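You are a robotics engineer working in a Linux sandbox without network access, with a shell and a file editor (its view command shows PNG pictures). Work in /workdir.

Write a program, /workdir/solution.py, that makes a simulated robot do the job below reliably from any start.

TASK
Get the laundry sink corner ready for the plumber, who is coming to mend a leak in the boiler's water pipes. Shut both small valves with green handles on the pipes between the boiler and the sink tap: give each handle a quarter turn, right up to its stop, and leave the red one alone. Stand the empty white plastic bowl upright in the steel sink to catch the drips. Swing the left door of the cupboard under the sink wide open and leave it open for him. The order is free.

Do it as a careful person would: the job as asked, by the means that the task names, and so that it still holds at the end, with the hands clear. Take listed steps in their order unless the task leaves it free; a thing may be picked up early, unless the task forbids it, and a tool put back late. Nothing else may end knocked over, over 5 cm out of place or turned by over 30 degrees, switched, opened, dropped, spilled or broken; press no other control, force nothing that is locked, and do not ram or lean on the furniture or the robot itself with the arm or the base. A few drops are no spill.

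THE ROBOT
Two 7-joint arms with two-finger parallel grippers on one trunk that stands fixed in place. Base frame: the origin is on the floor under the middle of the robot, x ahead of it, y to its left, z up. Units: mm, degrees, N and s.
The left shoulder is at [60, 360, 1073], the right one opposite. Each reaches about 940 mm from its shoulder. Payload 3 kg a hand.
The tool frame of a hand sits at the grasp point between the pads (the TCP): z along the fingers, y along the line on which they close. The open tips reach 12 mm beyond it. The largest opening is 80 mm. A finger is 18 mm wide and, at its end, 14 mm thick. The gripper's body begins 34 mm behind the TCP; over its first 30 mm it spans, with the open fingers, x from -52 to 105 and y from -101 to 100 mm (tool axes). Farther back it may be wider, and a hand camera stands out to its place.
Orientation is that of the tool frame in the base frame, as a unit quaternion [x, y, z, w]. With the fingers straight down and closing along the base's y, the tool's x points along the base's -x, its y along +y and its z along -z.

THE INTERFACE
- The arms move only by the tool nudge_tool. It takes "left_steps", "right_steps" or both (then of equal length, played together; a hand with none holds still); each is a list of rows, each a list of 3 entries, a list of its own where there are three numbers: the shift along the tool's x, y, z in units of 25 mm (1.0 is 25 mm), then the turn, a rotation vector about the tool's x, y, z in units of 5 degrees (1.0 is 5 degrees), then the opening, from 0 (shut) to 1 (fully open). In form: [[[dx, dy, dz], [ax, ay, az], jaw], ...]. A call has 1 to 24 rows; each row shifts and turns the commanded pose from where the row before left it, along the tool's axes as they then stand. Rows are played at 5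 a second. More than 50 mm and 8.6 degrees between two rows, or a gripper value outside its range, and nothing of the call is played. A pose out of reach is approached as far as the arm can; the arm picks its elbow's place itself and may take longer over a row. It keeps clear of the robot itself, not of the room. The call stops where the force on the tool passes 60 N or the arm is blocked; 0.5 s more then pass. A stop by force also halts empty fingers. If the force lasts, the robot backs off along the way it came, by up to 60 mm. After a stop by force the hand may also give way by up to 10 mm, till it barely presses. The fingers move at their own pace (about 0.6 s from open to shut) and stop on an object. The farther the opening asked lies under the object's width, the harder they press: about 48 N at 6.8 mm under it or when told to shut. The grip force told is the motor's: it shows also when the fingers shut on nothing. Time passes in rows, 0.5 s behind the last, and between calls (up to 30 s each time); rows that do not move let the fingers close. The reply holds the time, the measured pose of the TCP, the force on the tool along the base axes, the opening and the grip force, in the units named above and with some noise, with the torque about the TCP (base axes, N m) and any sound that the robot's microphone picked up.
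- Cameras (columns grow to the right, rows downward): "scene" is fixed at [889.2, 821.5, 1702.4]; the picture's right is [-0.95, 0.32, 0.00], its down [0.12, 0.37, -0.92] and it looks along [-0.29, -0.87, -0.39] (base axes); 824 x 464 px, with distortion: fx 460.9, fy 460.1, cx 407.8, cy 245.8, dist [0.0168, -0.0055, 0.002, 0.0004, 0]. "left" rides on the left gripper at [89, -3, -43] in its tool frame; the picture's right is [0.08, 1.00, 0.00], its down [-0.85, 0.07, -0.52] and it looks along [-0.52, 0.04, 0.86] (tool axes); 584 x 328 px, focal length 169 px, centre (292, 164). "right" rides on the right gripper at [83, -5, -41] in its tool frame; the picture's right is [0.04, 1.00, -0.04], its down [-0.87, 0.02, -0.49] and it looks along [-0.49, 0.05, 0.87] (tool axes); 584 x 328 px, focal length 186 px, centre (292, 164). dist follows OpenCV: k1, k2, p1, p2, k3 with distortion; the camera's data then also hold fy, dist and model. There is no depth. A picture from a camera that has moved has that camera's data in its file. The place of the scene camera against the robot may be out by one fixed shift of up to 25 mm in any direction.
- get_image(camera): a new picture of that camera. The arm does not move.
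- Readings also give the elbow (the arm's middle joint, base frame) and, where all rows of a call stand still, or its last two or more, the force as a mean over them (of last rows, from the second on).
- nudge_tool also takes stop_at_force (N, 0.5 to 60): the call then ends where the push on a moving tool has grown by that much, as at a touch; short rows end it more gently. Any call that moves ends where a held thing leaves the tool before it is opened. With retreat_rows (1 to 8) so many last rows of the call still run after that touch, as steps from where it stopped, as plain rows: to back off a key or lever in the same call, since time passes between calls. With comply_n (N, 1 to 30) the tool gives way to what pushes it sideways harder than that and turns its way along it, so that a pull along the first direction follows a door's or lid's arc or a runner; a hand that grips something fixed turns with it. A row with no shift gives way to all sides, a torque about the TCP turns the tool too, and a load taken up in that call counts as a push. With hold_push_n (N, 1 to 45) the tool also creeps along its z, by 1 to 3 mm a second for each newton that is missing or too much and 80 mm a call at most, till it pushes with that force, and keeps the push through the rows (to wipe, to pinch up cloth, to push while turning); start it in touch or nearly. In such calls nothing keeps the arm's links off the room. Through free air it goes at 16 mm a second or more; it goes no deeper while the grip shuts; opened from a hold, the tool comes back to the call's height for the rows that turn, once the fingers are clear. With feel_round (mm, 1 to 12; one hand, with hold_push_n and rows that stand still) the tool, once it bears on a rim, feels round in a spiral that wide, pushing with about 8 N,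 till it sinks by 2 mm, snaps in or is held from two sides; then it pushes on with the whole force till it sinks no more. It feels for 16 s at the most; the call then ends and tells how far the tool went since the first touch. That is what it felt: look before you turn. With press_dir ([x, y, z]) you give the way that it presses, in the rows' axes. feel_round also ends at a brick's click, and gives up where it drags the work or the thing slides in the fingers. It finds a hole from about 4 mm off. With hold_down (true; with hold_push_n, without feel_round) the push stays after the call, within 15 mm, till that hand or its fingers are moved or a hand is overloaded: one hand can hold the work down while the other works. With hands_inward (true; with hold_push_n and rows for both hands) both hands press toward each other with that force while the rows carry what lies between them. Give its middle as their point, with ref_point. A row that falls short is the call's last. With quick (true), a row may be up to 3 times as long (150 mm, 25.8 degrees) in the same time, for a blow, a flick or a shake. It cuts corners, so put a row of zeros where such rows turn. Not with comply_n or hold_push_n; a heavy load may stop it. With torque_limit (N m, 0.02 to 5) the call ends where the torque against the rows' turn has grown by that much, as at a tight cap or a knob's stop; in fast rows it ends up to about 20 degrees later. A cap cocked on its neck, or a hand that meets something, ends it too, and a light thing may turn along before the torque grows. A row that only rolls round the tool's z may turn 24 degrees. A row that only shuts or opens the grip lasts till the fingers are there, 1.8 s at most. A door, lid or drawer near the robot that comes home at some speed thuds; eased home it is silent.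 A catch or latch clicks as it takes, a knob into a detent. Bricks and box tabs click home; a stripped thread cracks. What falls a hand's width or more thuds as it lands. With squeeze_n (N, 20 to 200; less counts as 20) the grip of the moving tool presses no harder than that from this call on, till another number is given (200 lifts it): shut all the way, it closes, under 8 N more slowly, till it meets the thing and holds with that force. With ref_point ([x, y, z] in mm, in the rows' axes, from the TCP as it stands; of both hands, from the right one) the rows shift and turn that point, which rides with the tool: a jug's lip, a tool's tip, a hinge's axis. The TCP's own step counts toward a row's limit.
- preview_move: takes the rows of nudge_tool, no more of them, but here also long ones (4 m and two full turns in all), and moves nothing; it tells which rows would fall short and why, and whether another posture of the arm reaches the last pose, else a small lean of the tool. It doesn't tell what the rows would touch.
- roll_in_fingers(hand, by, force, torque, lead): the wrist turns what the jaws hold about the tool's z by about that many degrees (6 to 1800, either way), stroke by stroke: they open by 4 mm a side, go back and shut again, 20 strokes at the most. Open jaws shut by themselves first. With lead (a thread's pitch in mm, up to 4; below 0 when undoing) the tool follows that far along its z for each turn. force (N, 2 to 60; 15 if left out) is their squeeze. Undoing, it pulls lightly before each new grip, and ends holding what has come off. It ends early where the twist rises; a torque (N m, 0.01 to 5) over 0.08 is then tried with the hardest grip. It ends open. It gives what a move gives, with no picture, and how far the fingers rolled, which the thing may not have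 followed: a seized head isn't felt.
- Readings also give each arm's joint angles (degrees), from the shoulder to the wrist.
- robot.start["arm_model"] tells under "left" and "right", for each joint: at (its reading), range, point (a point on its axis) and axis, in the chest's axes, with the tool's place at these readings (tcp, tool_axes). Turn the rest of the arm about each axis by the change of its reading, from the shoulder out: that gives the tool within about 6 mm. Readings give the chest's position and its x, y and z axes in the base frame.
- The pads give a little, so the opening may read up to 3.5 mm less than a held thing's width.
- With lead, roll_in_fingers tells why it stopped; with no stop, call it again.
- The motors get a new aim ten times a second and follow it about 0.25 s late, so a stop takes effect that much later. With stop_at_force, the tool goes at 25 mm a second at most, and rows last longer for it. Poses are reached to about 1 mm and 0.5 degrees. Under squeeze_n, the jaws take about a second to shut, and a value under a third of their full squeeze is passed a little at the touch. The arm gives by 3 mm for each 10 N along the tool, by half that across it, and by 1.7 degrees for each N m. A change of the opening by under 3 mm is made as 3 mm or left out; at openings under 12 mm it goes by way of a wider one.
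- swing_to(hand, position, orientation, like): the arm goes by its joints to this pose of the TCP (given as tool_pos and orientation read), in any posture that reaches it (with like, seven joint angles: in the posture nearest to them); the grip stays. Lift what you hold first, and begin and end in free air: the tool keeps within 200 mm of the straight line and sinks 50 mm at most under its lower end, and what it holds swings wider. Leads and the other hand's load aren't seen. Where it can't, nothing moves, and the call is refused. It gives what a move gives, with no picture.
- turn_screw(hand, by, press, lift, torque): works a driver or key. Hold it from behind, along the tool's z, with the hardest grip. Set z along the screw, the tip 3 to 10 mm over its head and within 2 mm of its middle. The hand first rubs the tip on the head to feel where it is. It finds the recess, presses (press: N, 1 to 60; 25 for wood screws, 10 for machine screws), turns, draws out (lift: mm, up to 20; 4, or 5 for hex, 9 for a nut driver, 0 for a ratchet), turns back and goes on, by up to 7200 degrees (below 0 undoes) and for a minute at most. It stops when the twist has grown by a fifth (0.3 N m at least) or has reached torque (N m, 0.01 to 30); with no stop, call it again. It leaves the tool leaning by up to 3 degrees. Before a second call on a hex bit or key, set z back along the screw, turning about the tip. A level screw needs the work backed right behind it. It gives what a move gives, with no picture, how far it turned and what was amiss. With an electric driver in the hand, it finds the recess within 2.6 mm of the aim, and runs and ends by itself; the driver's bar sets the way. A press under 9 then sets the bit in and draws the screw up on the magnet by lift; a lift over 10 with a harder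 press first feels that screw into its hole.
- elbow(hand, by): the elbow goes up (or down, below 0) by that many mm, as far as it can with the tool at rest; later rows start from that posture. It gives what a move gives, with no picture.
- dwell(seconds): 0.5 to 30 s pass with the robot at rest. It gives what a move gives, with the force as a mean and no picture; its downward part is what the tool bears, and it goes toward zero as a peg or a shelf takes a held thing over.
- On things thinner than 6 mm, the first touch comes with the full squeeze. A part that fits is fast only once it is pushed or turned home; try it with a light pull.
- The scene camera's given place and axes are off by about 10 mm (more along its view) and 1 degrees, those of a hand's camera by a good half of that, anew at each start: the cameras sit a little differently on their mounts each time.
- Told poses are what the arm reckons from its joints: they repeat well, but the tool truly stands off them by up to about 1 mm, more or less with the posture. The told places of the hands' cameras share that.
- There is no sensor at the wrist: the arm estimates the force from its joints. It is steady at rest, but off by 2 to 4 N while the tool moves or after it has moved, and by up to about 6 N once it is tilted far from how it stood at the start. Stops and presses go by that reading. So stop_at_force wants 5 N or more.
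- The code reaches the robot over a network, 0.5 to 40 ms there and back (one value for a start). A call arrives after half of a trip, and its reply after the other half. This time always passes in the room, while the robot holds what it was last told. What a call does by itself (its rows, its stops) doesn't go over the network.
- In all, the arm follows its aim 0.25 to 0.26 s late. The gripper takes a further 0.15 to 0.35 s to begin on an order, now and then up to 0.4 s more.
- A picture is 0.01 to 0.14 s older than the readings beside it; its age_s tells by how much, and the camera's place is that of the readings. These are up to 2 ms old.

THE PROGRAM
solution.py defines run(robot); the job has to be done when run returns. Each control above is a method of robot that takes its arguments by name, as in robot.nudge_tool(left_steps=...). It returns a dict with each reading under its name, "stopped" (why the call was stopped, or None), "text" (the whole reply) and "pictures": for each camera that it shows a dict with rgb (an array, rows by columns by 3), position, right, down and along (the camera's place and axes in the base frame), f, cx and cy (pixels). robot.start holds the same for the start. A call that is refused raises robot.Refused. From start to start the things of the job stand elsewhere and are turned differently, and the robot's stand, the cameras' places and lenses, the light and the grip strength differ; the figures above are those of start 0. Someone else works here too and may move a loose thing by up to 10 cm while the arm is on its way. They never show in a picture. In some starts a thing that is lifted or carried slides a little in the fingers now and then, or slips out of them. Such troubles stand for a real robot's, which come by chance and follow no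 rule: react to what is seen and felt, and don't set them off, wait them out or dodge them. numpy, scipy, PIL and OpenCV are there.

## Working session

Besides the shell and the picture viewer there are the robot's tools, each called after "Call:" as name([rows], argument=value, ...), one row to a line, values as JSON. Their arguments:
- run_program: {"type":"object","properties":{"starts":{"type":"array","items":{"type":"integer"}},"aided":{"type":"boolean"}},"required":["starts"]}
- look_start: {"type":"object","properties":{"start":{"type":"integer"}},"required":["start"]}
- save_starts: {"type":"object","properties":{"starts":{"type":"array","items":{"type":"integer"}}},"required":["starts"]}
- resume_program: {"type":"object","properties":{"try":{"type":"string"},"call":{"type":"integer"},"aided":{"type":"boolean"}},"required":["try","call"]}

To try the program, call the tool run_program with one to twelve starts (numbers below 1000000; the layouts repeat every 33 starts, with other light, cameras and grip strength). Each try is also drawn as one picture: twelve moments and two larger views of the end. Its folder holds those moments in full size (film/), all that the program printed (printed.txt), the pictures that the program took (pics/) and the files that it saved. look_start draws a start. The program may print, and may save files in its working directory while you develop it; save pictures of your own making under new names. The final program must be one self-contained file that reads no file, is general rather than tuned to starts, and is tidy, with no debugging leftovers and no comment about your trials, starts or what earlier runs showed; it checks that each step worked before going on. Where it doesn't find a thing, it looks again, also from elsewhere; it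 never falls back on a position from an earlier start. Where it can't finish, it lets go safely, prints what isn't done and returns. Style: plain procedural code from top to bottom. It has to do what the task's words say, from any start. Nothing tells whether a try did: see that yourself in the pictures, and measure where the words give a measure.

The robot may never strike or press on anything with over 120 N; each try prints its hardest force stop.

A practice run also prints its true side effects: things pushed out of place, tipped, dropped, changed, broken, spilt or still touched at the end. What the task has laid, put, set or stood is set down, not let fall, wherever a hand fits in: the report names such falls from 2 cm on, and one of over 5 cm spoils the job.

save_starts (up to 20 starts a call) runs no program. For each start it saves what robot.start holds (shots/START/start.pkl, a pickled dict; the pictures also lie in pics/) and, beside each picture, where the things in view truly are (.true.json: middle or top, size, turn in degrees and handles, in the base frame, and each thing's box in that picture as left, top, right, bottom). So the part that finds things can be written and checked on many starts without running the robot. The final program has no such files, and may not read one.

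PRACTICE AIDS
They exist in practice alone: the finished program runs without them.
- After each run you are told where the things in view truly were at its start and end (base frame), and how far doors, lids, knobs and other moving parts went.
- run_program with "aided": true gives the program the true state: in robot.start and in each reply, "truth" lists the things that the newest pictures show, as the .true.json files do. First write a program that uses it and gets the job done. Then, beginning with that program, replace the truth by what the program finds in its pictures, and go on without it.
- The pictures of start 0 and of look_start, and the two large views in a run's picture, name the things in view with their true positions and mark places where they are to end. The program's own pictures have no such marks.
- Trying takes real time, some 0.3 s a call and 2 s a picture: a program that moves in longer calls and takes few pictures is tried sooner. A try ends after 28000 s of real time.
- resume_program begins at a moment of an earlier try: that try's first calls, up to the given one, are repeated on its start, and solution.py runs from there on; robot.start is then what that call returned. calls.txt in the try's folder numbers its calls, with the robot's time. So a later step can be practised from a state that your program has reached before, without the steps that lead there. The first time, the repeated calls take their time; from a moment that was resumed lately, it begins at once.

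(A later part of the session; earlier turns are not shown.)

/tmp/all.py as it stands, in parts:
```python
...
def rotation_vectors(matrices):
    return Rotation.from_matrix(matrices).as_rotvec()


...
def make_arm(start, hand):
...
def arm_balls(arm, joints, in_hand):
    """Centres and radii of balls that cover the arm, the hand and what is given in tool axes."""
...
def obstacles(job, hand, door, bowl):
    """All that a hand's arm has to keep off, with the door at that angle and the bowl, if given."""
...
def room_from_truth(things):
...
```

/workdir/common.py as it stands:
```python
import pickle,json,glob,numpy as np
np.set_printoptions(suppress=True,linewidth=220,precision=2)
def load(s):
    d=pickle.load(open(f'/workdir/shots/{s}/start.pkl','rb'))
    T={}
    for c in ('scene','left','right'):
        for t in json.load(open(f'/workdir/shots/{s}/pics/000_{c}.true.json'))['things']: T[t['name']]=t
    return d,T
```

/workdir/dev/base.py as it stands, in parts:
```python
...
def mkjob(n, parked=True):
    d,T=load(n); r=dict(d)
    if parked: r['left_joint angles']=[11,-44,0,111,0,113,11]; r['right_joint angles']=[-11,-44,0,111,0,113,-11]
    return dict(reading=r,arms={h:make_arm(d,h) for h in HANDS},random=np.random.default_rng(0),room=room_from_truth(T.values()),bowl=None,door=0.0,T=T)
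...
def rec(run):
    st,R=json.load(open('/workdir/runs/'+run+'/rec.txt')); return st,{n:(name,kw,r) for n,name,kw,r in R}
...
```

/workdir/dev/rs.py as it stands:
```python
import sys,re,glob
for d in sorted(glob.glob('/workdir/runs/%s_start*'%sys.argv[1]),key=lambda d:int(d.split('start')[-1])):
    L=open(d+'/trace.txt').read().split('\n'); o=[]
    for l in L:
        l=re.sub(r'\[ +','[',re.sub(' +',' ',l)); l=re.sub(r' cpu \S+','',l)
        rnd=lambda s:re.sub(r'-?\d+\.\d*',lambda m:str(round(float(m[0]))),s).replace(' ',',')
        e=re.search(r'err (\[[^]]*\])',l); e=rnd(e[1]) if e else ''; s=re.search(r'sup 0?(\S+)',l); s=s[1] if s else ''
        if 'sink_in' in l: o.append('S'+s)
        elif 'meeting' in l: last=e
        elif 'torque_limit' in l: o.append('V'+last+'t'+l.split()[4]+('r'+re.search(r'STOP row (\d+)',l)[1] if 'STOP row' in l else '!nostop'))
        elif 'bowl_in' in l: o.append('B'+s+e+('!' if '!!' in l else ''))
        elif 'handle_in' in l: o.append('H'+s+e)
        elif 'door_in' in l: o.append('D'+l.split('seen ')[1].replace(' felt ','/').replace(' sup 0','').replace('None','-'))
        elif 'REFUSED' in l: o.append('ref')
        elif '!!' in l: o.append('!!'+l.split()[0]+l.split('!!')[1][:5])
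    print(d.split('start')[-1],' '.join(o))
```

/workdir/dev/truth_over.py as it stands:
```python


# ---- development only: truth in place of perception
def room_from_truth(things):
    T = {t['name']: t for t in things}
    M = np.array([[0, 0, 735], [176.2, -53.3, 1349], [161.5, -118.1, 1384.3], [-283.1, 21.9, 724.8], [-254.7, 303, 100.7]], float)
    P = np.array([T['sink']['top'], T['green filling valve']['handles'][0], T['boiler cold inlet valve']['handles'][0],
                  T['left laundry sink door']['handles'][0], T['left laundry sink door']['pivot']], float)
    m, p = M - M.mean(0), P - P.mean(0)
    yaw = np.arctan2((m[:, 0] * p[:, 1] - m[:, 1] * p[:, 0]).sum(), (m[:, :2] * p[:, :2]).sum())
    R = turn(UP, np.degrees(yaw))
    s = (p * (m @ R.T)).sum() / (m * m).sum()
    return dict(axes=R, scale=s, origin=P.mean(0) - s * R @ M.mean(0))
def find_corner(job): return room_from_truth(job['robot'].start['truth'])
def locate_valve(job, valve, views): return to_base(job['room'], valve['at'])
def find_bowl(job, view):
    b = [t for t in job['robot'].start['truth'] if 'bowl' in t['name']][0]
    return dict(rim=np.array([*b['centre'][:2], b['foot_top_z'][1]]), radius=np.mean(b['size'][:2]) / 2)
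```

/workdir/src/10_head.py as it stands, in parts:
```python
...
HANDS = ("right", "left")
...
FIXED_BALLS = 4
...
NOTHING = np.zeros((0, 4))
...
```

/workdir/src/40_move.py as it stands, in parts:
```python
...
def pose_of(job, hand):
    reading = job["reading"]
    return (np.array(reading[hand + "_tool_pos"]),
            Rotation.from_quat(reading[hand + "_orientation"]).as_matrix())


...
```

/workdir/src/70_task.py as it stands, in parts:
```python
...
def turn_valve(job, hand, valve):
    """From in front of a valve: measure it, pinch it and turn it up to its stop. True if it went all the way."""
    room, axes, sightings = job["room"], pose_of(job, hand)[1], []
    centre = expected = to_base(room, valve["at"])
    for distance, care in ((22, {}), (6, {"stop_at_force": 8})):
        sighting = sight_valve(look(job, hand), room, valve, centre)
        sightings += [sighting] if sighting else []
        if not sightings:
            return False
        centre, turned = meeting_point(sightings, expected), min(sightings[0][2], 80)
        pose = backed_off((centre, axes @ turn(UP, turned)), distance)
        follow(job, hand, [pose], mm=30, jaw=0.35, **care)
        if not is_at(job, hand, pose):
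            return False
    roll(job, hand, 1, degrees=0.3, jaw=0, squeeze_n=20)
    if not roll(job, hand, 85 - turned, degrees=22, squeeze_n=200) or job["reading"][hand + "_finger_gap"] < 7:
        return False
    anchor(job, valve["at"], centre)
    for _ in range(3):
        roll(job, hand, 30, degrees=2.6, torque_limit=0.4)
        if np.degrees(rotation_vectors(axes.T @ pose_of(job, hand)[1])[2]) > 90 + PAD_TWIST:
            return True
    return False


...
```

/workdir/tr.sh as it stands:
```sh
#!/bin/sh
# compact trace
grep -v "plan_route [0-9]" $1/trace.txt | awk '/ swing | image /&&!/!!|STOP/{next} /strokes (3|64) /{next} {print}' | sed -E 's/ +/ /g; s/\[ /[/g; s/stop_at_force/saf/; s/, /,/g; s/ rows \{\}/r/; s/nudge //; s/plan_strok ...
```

Call:
run_program(starts=[2,9,18,20,3,6], aided=true)

```text
start 2: the program ran to its end; ended at 211 s after 137 calls; force stops 0; side effects: none; picture: runs/017_start2/film.png
truly, at the start (base frame, mm): green filling valve middle [642.0, -682.0, 1425.0], turned to 90.0 degrees (shut 0.0, open 90.0); boiler cold inlet valve middle [587.0, -722.0, 1462.0], turned to 90.0 degrees (shut 0.0, open 90.0); white plastic bowl middle [951.0, 142.0, 985.0], turned 24.0 degrees; sink top [544.0, -512.0, 778.0], turned 137.0 degrees; left laundry sink door middle [455.0, -227.0, 512.0], turned to 0.0 degrees (shut 0.0, open 105.0)
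truly, at the end (base frame, mm): green filling valve middle [642.0, -682.0, 1425.0], turned to 0.0 degrees (shut 0.0, open 90.0); boiler cold inlet valve middle [587.0, -722.0, 1462.0], turned to -0.0 degrees (shut 0.0, open 90.0); white plastic bowl middle [537.0, -510.0, 818.0], turned 21.0 degrees; sink top [544.0, -512.0, 778.0], turned 137.0 degrees; left laundry sink door middle [454.0, 35.0, 512.0], turned to 99.7 degrees (shut 0.0, open 105.0); boiler cord middle [381.0, -821.0, 1377.0]
truly, parts that move: green filling valve turns from 0 (shut) to 90 (open) degrees: 90 at the start, 0 to 90 on the way, 0 at the end; boiler cold inlet valve turns from 0 (shut) to 90 (open) degrees: 90 at the start, -0 to 90 on the way, -0 at the end; left laundry sink door turns from 0 (shut) to 105 (open) degrees: 0 at the start, 0 to 99.7 on the way, 99.7 at the end; heating flow valve turns from 0 (shut) to 90 (open) degrees: 90 at the start, 90 to 90 on the way, 90 at the end; swan neck spout turns from -40 (shut) to 40 (open) degrees: 0 at the start, 0 to 0 on the way, 0 at the end; wall soap dispenser lid turns from 0 (shut) to 70 (open) degrees: -0 at the start, -0 to -0 on the way, -0 at the end; hot tap turns from 0 (shut) to 80 (open) degrees: 0 at the start, 0 to 0 on the way, 0 at the end; soap dispenser button slides from 0 (shut) to 11 (open) mm: -0 at the start, -0 to -0 on the way, -0 at the end

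start 9: the program ran to its end; ended at 189 s after 119 calls; force stops 0; side effects: none; picture: runs/017_start9/film.png
truly, at the start (base frame, mm): green filling valve middle [931.0, -253.0, 1382.0], turned to 90.0 degrees (shut 0.0, open 90.0); boiler cold inlet valve middle [911.0, -316.0, 1419.0], turned to 90.0 degrees (shut 0.0, open 90.0); white plastic bowl middle [700.0, 393.0, 954.0], turned 92.0 degrees; sink top [754.0, -180.0, 752.0], turned 175.0 degrees; left laundry sink door middle [516.0, -13.0, 493.0], turned to 0.0 degrees (shut 0.0, open 105.0)
truly, at the end (base frame, mm): green filling valve middle [931.0, -253.0, 1382.0], turned to -0.0 degrees (shut 0.0, open 90.0); boiler cold inlet valve middle [911.0, -316.0, 1419.0], turned to 0.1 degrees (shut 0.0, open 90.0); white plastic bowl middle [748.0, -172.0, 791.0], turned 92.0 degrees; sink top [754.0, -180.0, 752.0], turned 175.0 degrees; left laundry sink door middle [361.0, 197.0, 493.0], turned to 102.7 degrees (shut 0.0, open 105.0); laundry light switch middle [129.0, -653.0, 1287.0], turned to 10.0 degrees (shut 0.0, open 10.0); pantry light switch middle [129.0, -653.0, 1204.0], turned to 10.0 degrees (shut 0.0, open 10.0)
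truly, parts that move: green filling valve turns from 0 (shut) to 90 (open) degrees: 90 at the start, -0 to 90 on the way, -0 at the end; boiler cold inlet valve turns from 0 (shut) to 90 (open) degrees: 90 at the start, 0.1 to 90 on the way, 0.1 at the end; left laundry sink door turns from 0 (shut) to 105 (open) degrees: 0 at the start, 0 to 102.7 on the way, 102.7 at the end; heating flow valve turns from 0 (shut) to 90 (open) degrees: 90 at the start, 90 to 90 on the way, 90 at the end; swan neck spout turns from -40 (shut) to 40 (open) degrees: 0 at the start, 0 to 0 on the way, 0 at the end; wall soap dispenser lid turns from 0 (shut) to 70 (open) degrees: -0 at the start, -0 to -0 on the way, -0 at the end; hot tap turns from 0 (shut) to 80 (open) degrees: 0 at the start, 0 to 0 on the way, 0 at the end; soap dispenser button slides from 0 (shut) to 10 (open) mm: -0 at the start, -0 to -0 on the way, -0 at the end

start 18: the program ran to its end; ended at 172 s after 110 calls; force stops 0; side effects: none; picture: runs/017_start18/film.png
truly, at the start (base frame, mm): green filling valve middle [596.0, -626.0, 1251.0], turned to 90.0 degrees (shut 0.0, open 90.0); boiler cold inlet valve middle [548.0, -663.0, 1283.0], turned to 90.0 degrees (shut 0.0, open 90.0); white plastic bowl middle [752.0, 68.0, 862.0], turned 154.0 degrees; sink top [503.0, -480.0, 680.0], turned 139.0 degrees; left laundry sink door middle [414.0, -232.0, 445.0], turned to 0.0 degrees (shut 0.0, open 105.0); boiler control flap middle [485.0, -541.0, 1686.0], turned to 0.0 degrees (shut 0.0, open 150.0)
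truly, at the end (base frame, mm): green filling valve middle [596.0, -626.0, 1251.0], turned to -0.0 degrees (shut 0.0, open 90.0); boiler cold inlet valve middle [548.0, -663.0, 1283.0], turned to -0.0 degrees (shut 0.0, open 90.0); white plastic bowl middle [512.0, -485.0, 714.0], turned 146.0 degrees; sink top [503.0, -480.0, 680.0], turned 139.0 degrees; left laundry sink door middle [406.0, 2.0, 445.0], turned to 101.3 degrees (shut 0.0, open 105.0); boiler control flap middle [485.0, -541.0, 1686.0], turned to 0.0 degrees (shut 0.0, open 150.0); boiler cord middle [371.0, -758.0, 1209.0]; heating flow valve middle [669.0, -663.0, 1304.0], turned to 90.0 degrees (shut 0.0, open 90.0)
truly, parts that move: green filling valve turns from 0 (shut) to 90 (open) degrees: 90 at the start, -0 to 90 on the way, -0 at the end; boiler cold inlet valve turns from 0 (shut) to 90 (open) degrees: 90 at the start, -0 to 90 on the way, -0 at the end; left laundry sink door turns from 0 (shut) to 105 (open) degrees: 0 at the start, 0 to 101.3 on the way, 101.3 at the end; boiler control flap turns from 0 (shut) to 150 (open) degrees: 0 at the start, 0 to 0 on the way, 0 at the end; heating flow valve turns from 0 (shut) to 90 (open) degrees: 90 at the start, 90 to 90 on the way, 90 at the end; swan neck spout turns from -40 (shut) to 40 (open) degrees: 0 at the start, 0 to 0 on the way, 0 at the end; wall soap dispenser lid turns from 0 (shut) to 70 (open) degrees: -0 at the start, -0 to -0 on the way, -0 at the end; hot tap turns from 0 (shut) to 80 (open) degrees: 0 at the start, 0 to 0 on the way, 0 at the end

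start 20: the program ran to its end; ended at 244 s after 166 calls; force stops 0; side effects: none; picture: runs/017_start20/film.png
truly, at the start (base frame, mm): green filling valve middle [910.0, -537.0, 1260.0], turned to 90.0 degrees (shut 0.0, open 90.0); boiler cold inlet valve middle [902.0, -596.0, 1293.0], turned to 90.0 degrees (shut 0.0, open 90.0); white plastic bowl middle [581.0, 101.0, 872.0], turned -140.0 degrees; sink top [742.0, -498.0, 691.0], turned -176.0 degrees; left laundry sink door middle [505.0, -384.0, 457.0], turned to 0.0 degrees (shut 0.0, open 105.0)
truly, at the end (base frame, mm): green filling valve middle [910.0, -537.0, 1260.0], turned to 0.0 degrees (shut 0.0, open 90.0); boiler cold inlet valve middle [902.0, -596.0, 1293.0], turned to -0.0 degrees (shut 0.0, open 90.0); white plastic bowl middle [741.0, -490.0, 724.0], turned -135.0 degrees; sink top [742.0, -498.0, 691.0], turned -176.0 degrees; left laundry sink door middle [335.0, -226.0, 457.0], turned to 100.4 degrees (shut 0.0, open 105.0)
truly, parts that move: green filling valve turns from 0 (shut) to 90 (open) degrees: 90 at the start, 0 to 90 on the way, 0 at the end; boiler cold inlet valve turns from 0 (shut) to 90 (open) degrees: 90 at the start, -0 to 90 on the way, -0 at the end; left laundry sink door turns from 0 (shut) to 105 (open) degrees: 0 at the start, 0 to 100.4 on the way, 100.4 at the end; heating flow valve turns from 0 (shut) to 90 (open) degrees: 90 at the start, 90 to 90 on the way, 90 at the end; swan neck spout turns from -40 (shut) to 40 (open) degrees: 0 at the start, 0 to 0 on the way, 0 at the end; wall soap dispenser lid turns from 0 (shut) to 70 (open) degrees: -0 at the start, -0 to -0 on the way, -0 at the end; hot tap turns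 from 0 (shut) to 80 (open) degrees: 0 at the start, 0 to 0 on the way, 0 at the end; soap dispenser button slides from 0 (shut) to 9 (open) mm: -0 at the start, -0 to -0 on the way, -0 at the end

start 3: the program ran to its end; ended at 227 s after 153 calls; force stops 0; side effects: none; picture: runs/017_start3/film.png
truly, at the start (base frame, mm): green filling valve middle [625.0, -739.0, 1394.0], turned to 90.0 degrees (shut 0.0, open 90.0); boiler cold inlet valve middle [573.0, -780.0, 1431.0], turned to 90.0 degrees (shut 0.0, open 90.0); white plastic bowl middle [885.0, 98.0, 960.0], turned -46.0 degrees; sink top [519.0, -577.0, 757.0], turned 140.0 degrees; left laundry sink door middle [416.0, -301.0, 496.0], turned to 0.0 degrees (shut 0.0, open 105.0)
truly, at the end (base frame, mm): green filling valve middle [625.0, -739.0, 1394.0], turned to -0.0 degrees (shut 0.0, open 90.0); boiler cold inlet valve middle [573.0, -780.0, 1431.0], turned to 0.2 degrees (shut 0.0, open 90.0); white plastic bowl middle [516.0, -564.0, 795.0], turned -34.0 degrees; sink top [519.0, -577.0, 757.0], turned 140.0 degrees; left laundry sink door middle [401.0, -42.0, 496.0], turned to 100.3 degrees (shut 0.0, open 105.0)
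truly, parts that move: green filling valve turns from 0 (shut) to 90 (open) degrees: 90 at the start, -0 to 90 on the way, -0 at the end; boiler cold inlet valve turns from 0 (shut) to 90 (open) degrees: 90 at the start, 0.2 to 90 on the way, 0.2 at the end; left laundry sink door turns from 0 (shut) to 105 (open) degrees: 0 at the start, 0 to 100.3 on the way, 100.3 at the end; heating flow valve turns from 0 (shut) to 90 (open) degrees: 90 at the start, 90 to 90 on the way, 90 at the end; swan neck spout turns from -40 (shut) to 40 (open) degrees: 0 at the start, 0 to 0 on the way, 0 at the end; wall soap dispenser lid turns from 0 (shut) to 70 (open) degrees: -0 at the start, -0 to -0 on the way, -0 at the end; hot tap turns from 0 (shut) to 80 (open) degrees: 0 at the start, 0 to 0 on the way, 0 at the end; soap dispenser button slides from 0 (shut) to 11 (open) mm: -0 at the start, -0 to -0 on the way, -0 at the end
29 swing !!POSTURE [-0.0, 0.2, ([885, 98, 960], 0), 0.0] 
84 nudge !!SHORT time: 119.6 [-0.0, 0.2, ([516, -564, 795], 4), 9.2] 
106 nudg !!SHORT time: 146.8 [-0.0, 0.2, ([516, -564, 795], 4), 9.2]

start 6: the program ran to its end; ended at 180 s after 124 calls; force stops 0; side effects: none; picture: runs/017_start6/film.png
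truly, at the start (base frame, mm): green filling valve middle [574.0, -759.0, 1402.0], turned to 90.0 degrees (shut 0.0, open 90.0); boiler cold inlet valve middle [519.0, -797.0, 1439.0], turned to 90.0 degrees (shut 0.0, open 90.0); white plastic bowl middle [785.0, 29.0, 967.0], turned -114.0 degrees; sink top [480.0, -589.0, 762.0], turned 136.0 degrees; left laundry sink door middle [397.0, -305.0, 499.0], turned to 0.0 degrees (shut 0.0, open 105.0)
truly, at the end (base frame, mm): green filling valve middle [574.0, -759.0, 1402.0], turned to -0.0 degrees (shut 0.0, open 90.0); boiler cold inlet valve middle [519.0, -797.0, 1439.0], turned to -0.0 degrees (shut 0.0, open 90.0); white plastic bowl middle [486.0, -591.0, 801.0], turned -120.0 degrees; sink top [480.0, -589.0, 762.0], turned 136.0 degrees; left laundry sink door middle [400.0, -46.0, 499.0], turned to 99.6 degrees (shut 0.0, open 105.0)
truly, parts that move: green filling valve turns from 0 (shut) to 90 (open) degrees: 90 at the start, -0 to 90 on the way, -0 at the end; boiler cold inlet valve turns from 0 (shut) to 90 (open) degrees: 90 at the start, -0 to 90 on the way, -0 at the end; left laundry sink door turns from 0 (shut) to 105 (open) degrees: 0 at the start, 0 to 99.6 on the way, 99.6 at the end; heating flow valve turns from 0 (shut) to 90 (open) degrees: 90 at the start, 90 to 90 on the way, 90 at the end; swan neck spout turns from -40 (shut) to 40 (open) degrees: 0 at the start, 0 to 0 on the way, 0 at the end; wall soap dispenser lid turns from 0 (shut) to 70 (open) degrees: -0 at the start, -0 to -0 on the way, -0 at the end; hot tap turns from 0 (shut) to 80 (open) degrees: 0 at the start, 0 to 0 on the way, 0 at the end; soap dispenser button slides from 0 (shut) to 11 (open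) mm: -0 at the start, -0 to -0 on the way, -0 at the end
```

```bash
cd /workdir && python3 dev/rs.py 017; ./tr.sh runs/017_start3 150 | grep -A100 'strokes 160' | grep -v 'saf: 12' | head -22; python3 - <<'EOF'
exec(open('/workdir/dev/base.py').read())
st,R=rec('017_start3'); print([l for l in R[84][2]['text'].split('\n') if 'short' in l or 'reach' in l])
EOF
grep -h 'prior' runs/017*/trace.txt | sed 's/.*prior//; s/cpu.*//' | awk 'NR%2' | tr '\n' ' '; ./tr.sh runs/017_start20 130 | grep -v 'sight_v\|meeting' | head -10 | sed -E 's/ q \[[^]]*\]//'
```

```text
2 S.65 V[1,-1,-2]t11.6r9 V[3,0,-3]t27.8r3 V[3,0,-3]t29.1r3 V[3,0,-3]t30.1r3 V[1,0,-1]t48.4r9 B.53[0,2,-1] B.71[2,0,-1] B.61[3,0,-1] B.83[-1,-1,-1] B.82[1,1,-1] B.70[1,0,-1] B.71[4,3,-12,] D-/0.0.09 H.75[0,-1,-1] H.76[0,-1,-1] D-/20.9.19 D99.5/99.9.81
3 S.78 V[0,1,-1]t11.3r9 V[2,1,-3]t28.0r7 !!29POSTU B.70[-2,3,0] B.74[-4,-2,0] B.77[-7,-4,0] B.75[0,-1,-8] D-/0.0.08 H.73[0,1,-1] H.73[-2,2,0] !!84SHORT D-/9.0.09 !!106SHORT D-/9.0.08 D-/21.0.13 D101.2/100.1.77
6 S.69 V[-2,2,3]t10.5r9 V[-2,0,3]t27.8r9 B.74[0,-2,4] B.78[1,-3,4] B.73[1,-5,4] B.71[6,-7,-5] D-/0.0.09 ref ref ref H.51[1,-1,7] H.47[1,-1,7] D-/20.9.13 D100.8/100.3.63
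9 S.70 V[-1,1,1]t10.8r4 V[-1,1,1]t11.7r2 V[-1,1,1]t12.6r2 V[-1,1,1]t31.1r8 V[1,1,-1]t49.5r8 B.80[4,-3,-4] B.77[6,-4,-4] B.75[5,-2,-4] B.66[5,-2,-15] D-/0.0.05 H.82[3,0,-4] H.79[2,0,-3] D-/20.9.06 D101.2/100.1.75
18 S.70 V[-1,1,0]t11.6r9 V[0,1,0]t28.1r7 B.76[-1,-2,2] B.79[1,-4,2] B.74[1,-5,2] B.63[6,-3,-4] D-/0.0.07 H.73[1,-1,0] H.72[1,-1,-1] D-/21.1.14 D101.5/100.0.77
20 S.74 V[0,-1,0]t13.1r8 V[-2,0,-2]t28.3r5 V[-2,0,-2]t29.4r3 V[-2,0,-2]t30.4r3 V[2,-2,0]t46.1r2 V[2,-2,0]t47.2r3 V[2,-2,0]t48.2r3 V[2,-1,0]t64.2r9 B.76[1,-4,2] B.84[2,-4,2] B.76[0,-5,2] B.68[5,-2,-8] D-/0.0.13 H.69[0,-1,-2] H.69[0,-1,-1] D-/20.6.13 D41.2/37.7.48 D52.5/54.7.80 D98.8/100.3.65
 > right strokes 160 ways 774 best (0.93,64,cost 0.40,move 84,[37,32,12,161,-78,77,2]) cpu 1.05
 > left strokes 160 ways 277 best (0.77,57,cost 0.10,move 161,[45,57,31,90,-105,26,96]) cpu 0.83
 > handle_in_views sup 0.73 err [0.2 1.2 -1.2] prior [2.1 -4.7 -0.6]
 > handle_in_views sup 0.73 err [-1.6 1.8 0.4] prior [0.2 1.2 -1.2]
83 left t 117.1 q [46 65 30 80 -105 24 92] F [1 1 0] Tz -0.27 gap 10.8 1 rows {squeeze_n: 20} [-0.0,0.2,0.0] 
84 left t 119.6 q [44 60 30 90 -116 19 98] F [0 0 0] Tz -0.41 gap 10.8 19 rows {squeeze_n: 200} !!SHORT time: 119.6 [-0.0,0.2,9.2] 
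85 left t 120.7 q [44 60 30 90 -116 19 98] F [1 0 0] Tz -0.16 gap 35.6 1r [-0.0,0.2,9.2] 
86 left t 121.6 q [42 55 30 96 -117 20 101] F [0 1 -1] Tz -0.18 gap 35.6 2r [-0.0,0.2,9.2] 
 > door_in_views seen None felt 9.0 sup 0.09
 > right strokes 160 ways 1013 best (0.67,64,cost 0.40,move 84,[45,32,12,155,-60,75,-3]) cpu 1.13
 > left strokes 160 ways 427 best (0.59,57,cost 0.10,move 124,[29,58,45,102,-120,28,94]) cpu 0.92
107 left t 147.6 q [33 65 43 94 -120 28 91] F [0 1 0] Tz -0.17 gap 35.6 1r [-0.0,0.2,9.2] 
108 left t 148.4 q [30 60 44 100 -120 28 94] F [1 1 0] Tz -0.10 gap 35.6 2r [-0.0,0.2,9.2] 
 > door_in_views seen None felt 9.0 sup 0.08
 > right strokes 160 ways 1013 best (0.67,64,cost 0.40,move 84,[43,32,13,155,-61,76,-3]) cpu 1.08
 > left strokes 160 ways 459 best (0.85,49,cost 0.10,move 139,[19,69,57,107,-144,40,102]) cpu 0.83
125 right t 171.6 q [41 35 7 156 -70 73 1] F [0 -1 -2] Tz -0.09 gap 14.0 1 rows {squeeze_n: 20} [-0.0,0.2,9.3] 
126 right t 174.3 q [41 36 13 149 -52 77 -2] F [5 3 -2] Tz 0.55 gap 13.7 11 rows {squeeze_n: 200} [-0.0,0.2,21.2] 
127 right t 175.8 q [41 36 13 150 -52 77 -4] F [2 0 -4] Tz -0.03 gap 35.6 1r [-0.0,0.2,21.2] 
128 right t 176.7 q [42 35 16 147 -47 79 -5] F [2 1 -4] Tz -0.18 gap 35.6 2r [-0.0,0.2,21.2] 
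 > door_in_views seen None felt 21.0 sup 0.13
 > right strokes 324 ways 2 best (1.95,51,cost 0.35,move 61,[77,-92,-68,171,-77,102,-82]) cpu 0.92
["left hand out of reach, approached as far as the arm can: row 10 (row 10: the arm would meet the robot's body; short by 6.0 mm and 1.0 degrees)"]
 [ 1.6 -1.1  2.4]   [2.3 2.4 0.9]   [ 0.2 -2.  -1.8]   [ 2.1 -4.7 -0.6]   [-1.5  0.2  5.2]   [-1.3  4.9 -4.3]   > sink_in_view sup 0.74 err [-6. -9. -7.]
 > right strokes 12 ways 113 best (0.40,0,cost 0.00,move 120,[2,16,-11,93,-124,29,-49])
2 right t 4.9 F [-2 1 0] Tz -0.66 gap 27.6 16 rows {quick: True} [90.0,90.0,0.0] 
4 right t 6.8 F [-3 -1 1] Tz -0.47 gap 27.6 3r [90.0,90.0,0.0] 
6 right t 7.9 F [-3 0 2] Tz -0.54 gap 27.6 1 rows {saf: 8} [90.0,90.0,0.0] 
7 right t 9.3 F [-3 -1 1] Tz -0.45 gap 12.0 4 rows {squeeze_n: 20} [90.0,90.0,0.0] 
8 right t 10.6 F [-5 -1 2] Tz -0.98 gap 12.0 4 rows {squeeze_n: 200} [6.0,90.0,0.0] 
9 right t 13.1 F [-3 0 2] Tz -0.50 gap 12.0 12 rows {torque_limit: 0.4} [0.0,90.0,0.0] STOP row 8 the t
10 right t 14.0 F [-3 0 1] Tz -0.57 gap 28.0 1r [0.0,90.0,0.0] 
11 right t 15.5 F [-3 0 1] Tz -0.58 gap 28.0 4r [0.0,90.0,0.0] 
```

```bash
cd /workdir && cat >> dev/base.py <<'EOF'
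def near(job,h,q,door=0,k=3):
    arm=job['arms'][h]; cc,r=arm_balls(arm,np.array(q,float),NOTHING); mid,ax,hf,ro=obstacles(job,h,door,None)
    G=np.linalg.norm(np.maximum(np.abs(np.einsum('bta,tak->btk',cc[0][:,None]-mid,ax))-hf,0),axis=2)-ro-r[:,None]; G[:FIXED_BALLS]=999
    return [(int(t),int(G[:,t].argmin()),round(G[:,t].min())) for t in np.argsort(G.min(0))[:k]]
def recjob(st,r): return dict(reading=r,arms={h:make_arm(st,h) for h in HANDS},room=room_from_truth(st['truth']),bowl=None,door=0,random=np.random.default_rng(0))
EOF
cat > /tmp/t.py <<'EOF'
exec(open('/workdir/dev/base.py').read())
st,R=rec('017_start3')
for n in (84,106):
    r=R[n][2]; print(n,near(recjob(st,r),'left',r['left_joint angles'],9,5),[l[-90:] for l in r['text'].split('\n') if 'short' in l])
for d in sorted(glob.glob('/workdir/runs/01[67]*')):
    st,R=rec(os.path.basename(d)); o=[]; T={}
    for n,(name,kw,r) in R.items():
        T.update({t['name']:t for t in r.get('truth',[])})
        if kw.get('stop_at_force')==8: A=pose_of({'reading':r},'right')[1]; t0=np.array(r['right_wrist_torque'])@A[:,2]; o.append('|'); nm=min((k for k in T if 'valve' in k),key=lambda k:np.linalg.norm(np.subtract(T[k]['centre'],r['right_tool_pos'])))
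        if 'torque_limit' in kw or (kw.get('squeeze_n')==200 and 'torque_limit' in R.get(n+1,[0,{}])[1]): o.append('%.0f:%.0f/%.1f'%(np.degrees(rotation_vectors(A.T@pose_of({'reading':r},'right')[1])[2]),90-T[nm]['now'],t0-np.array(r['right_wrist_torque'])@A[:,2]))
    print(d[-7:],' '.join(o))
EOF
python3 /tmp/t.py; grep -h -A1 REFUSED runs/017_start6/trace.txt | cut -c1-260
```

```text
84 [(36, 23, 16), (3, 20, 22), (37, 17, 24), (0, 22, 37), (9, 21, 52)] ["can: row 10 (row 10: the arm would meet the robot's body; short by 6.0 mm and 1.0 degrees)"]
106 [(36, 23, 21), (3, 20, 22), (37, 17, 34), (0, 25, 41), (9, 21, 56)] [" can: row 2 (row 2: the arm would meet the robot's body; short by 10.0 mm and 0.0 degrees)"]
start25 | 82:73/0.1 104:90/0.4 | 82:71/-0.2 101:90/0.2
start26 | 81:71/0.3 100:90/0.2 | 82:74/0.2 89:81/-0.1 | 7:82/0.1 25:90/0.3
start29 | 82:75/0.2 100:90/-0.2 | 82:71/0.3 101:90/0.4
start31 | 81:72/0.3 100:90/0.2 | 1:90/0.4 21:90/0.3 | 1:90/0.3 21:90/0.3 | 1:90/0.3 21:90/0.4 | 82:72/0.2 101:90/0.3
start18 | 86:76/0.2 102:90/0.4 | 86:84/0.1 100:90/0.0
_start2 | 86:85/0.5 102:90/-0.0 | 85:84/-0.0 88:86/0.1 92:90/-0.0 93:90/-0.1 | 4:90/0.7 22:90/0.4
start20 | 86:84/0.4 101:90/-0.0 | 86:85/0.4 93:88/-0.3 95:89/-0.2 97:89/0.1 | 5:90/0.4 6:88/-0.1 9:90/-0.3 10:89/-0.2 | 5:90/0.6 21:90/0.2
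_start3 | 86:83/0.4 102:90/0.3 | 86:84/0.2 98:90/0.1
_start6 | 86:84/0.3 103:90/0.3 | 86:84/0.1 102:90/0.3
_start9 | 85:86/0.1 91:90/-0.1 92:90/-0.2 92:90/0.0 | 5:90/0.4 20:90/0.1 | 85:84/0.3 100:90/0.3
72 swing_to left !REFUSED it found no way there; nothing moved [  22.   73.   61.   98. -123.   45.   84.]
73 swing left t 102.6 q [  26   62   54  102 -110   42   74] F [-2  1  1] Tz -0.23 gap 79.9 dq 2 [-0.0, -0.0, ([486, -591, 801], 4), 0.0] 
73 swing_to left !REFUSED it found no way there; nothing moved [  24.   68.   58.  100. -116.   43.   79.]
73 swing_to left !REFUSED it found no way there; nothing moved [  24.   66.   56.  101. -114.   43.   77.]
  > plan_route 3 cpu 0.06
```

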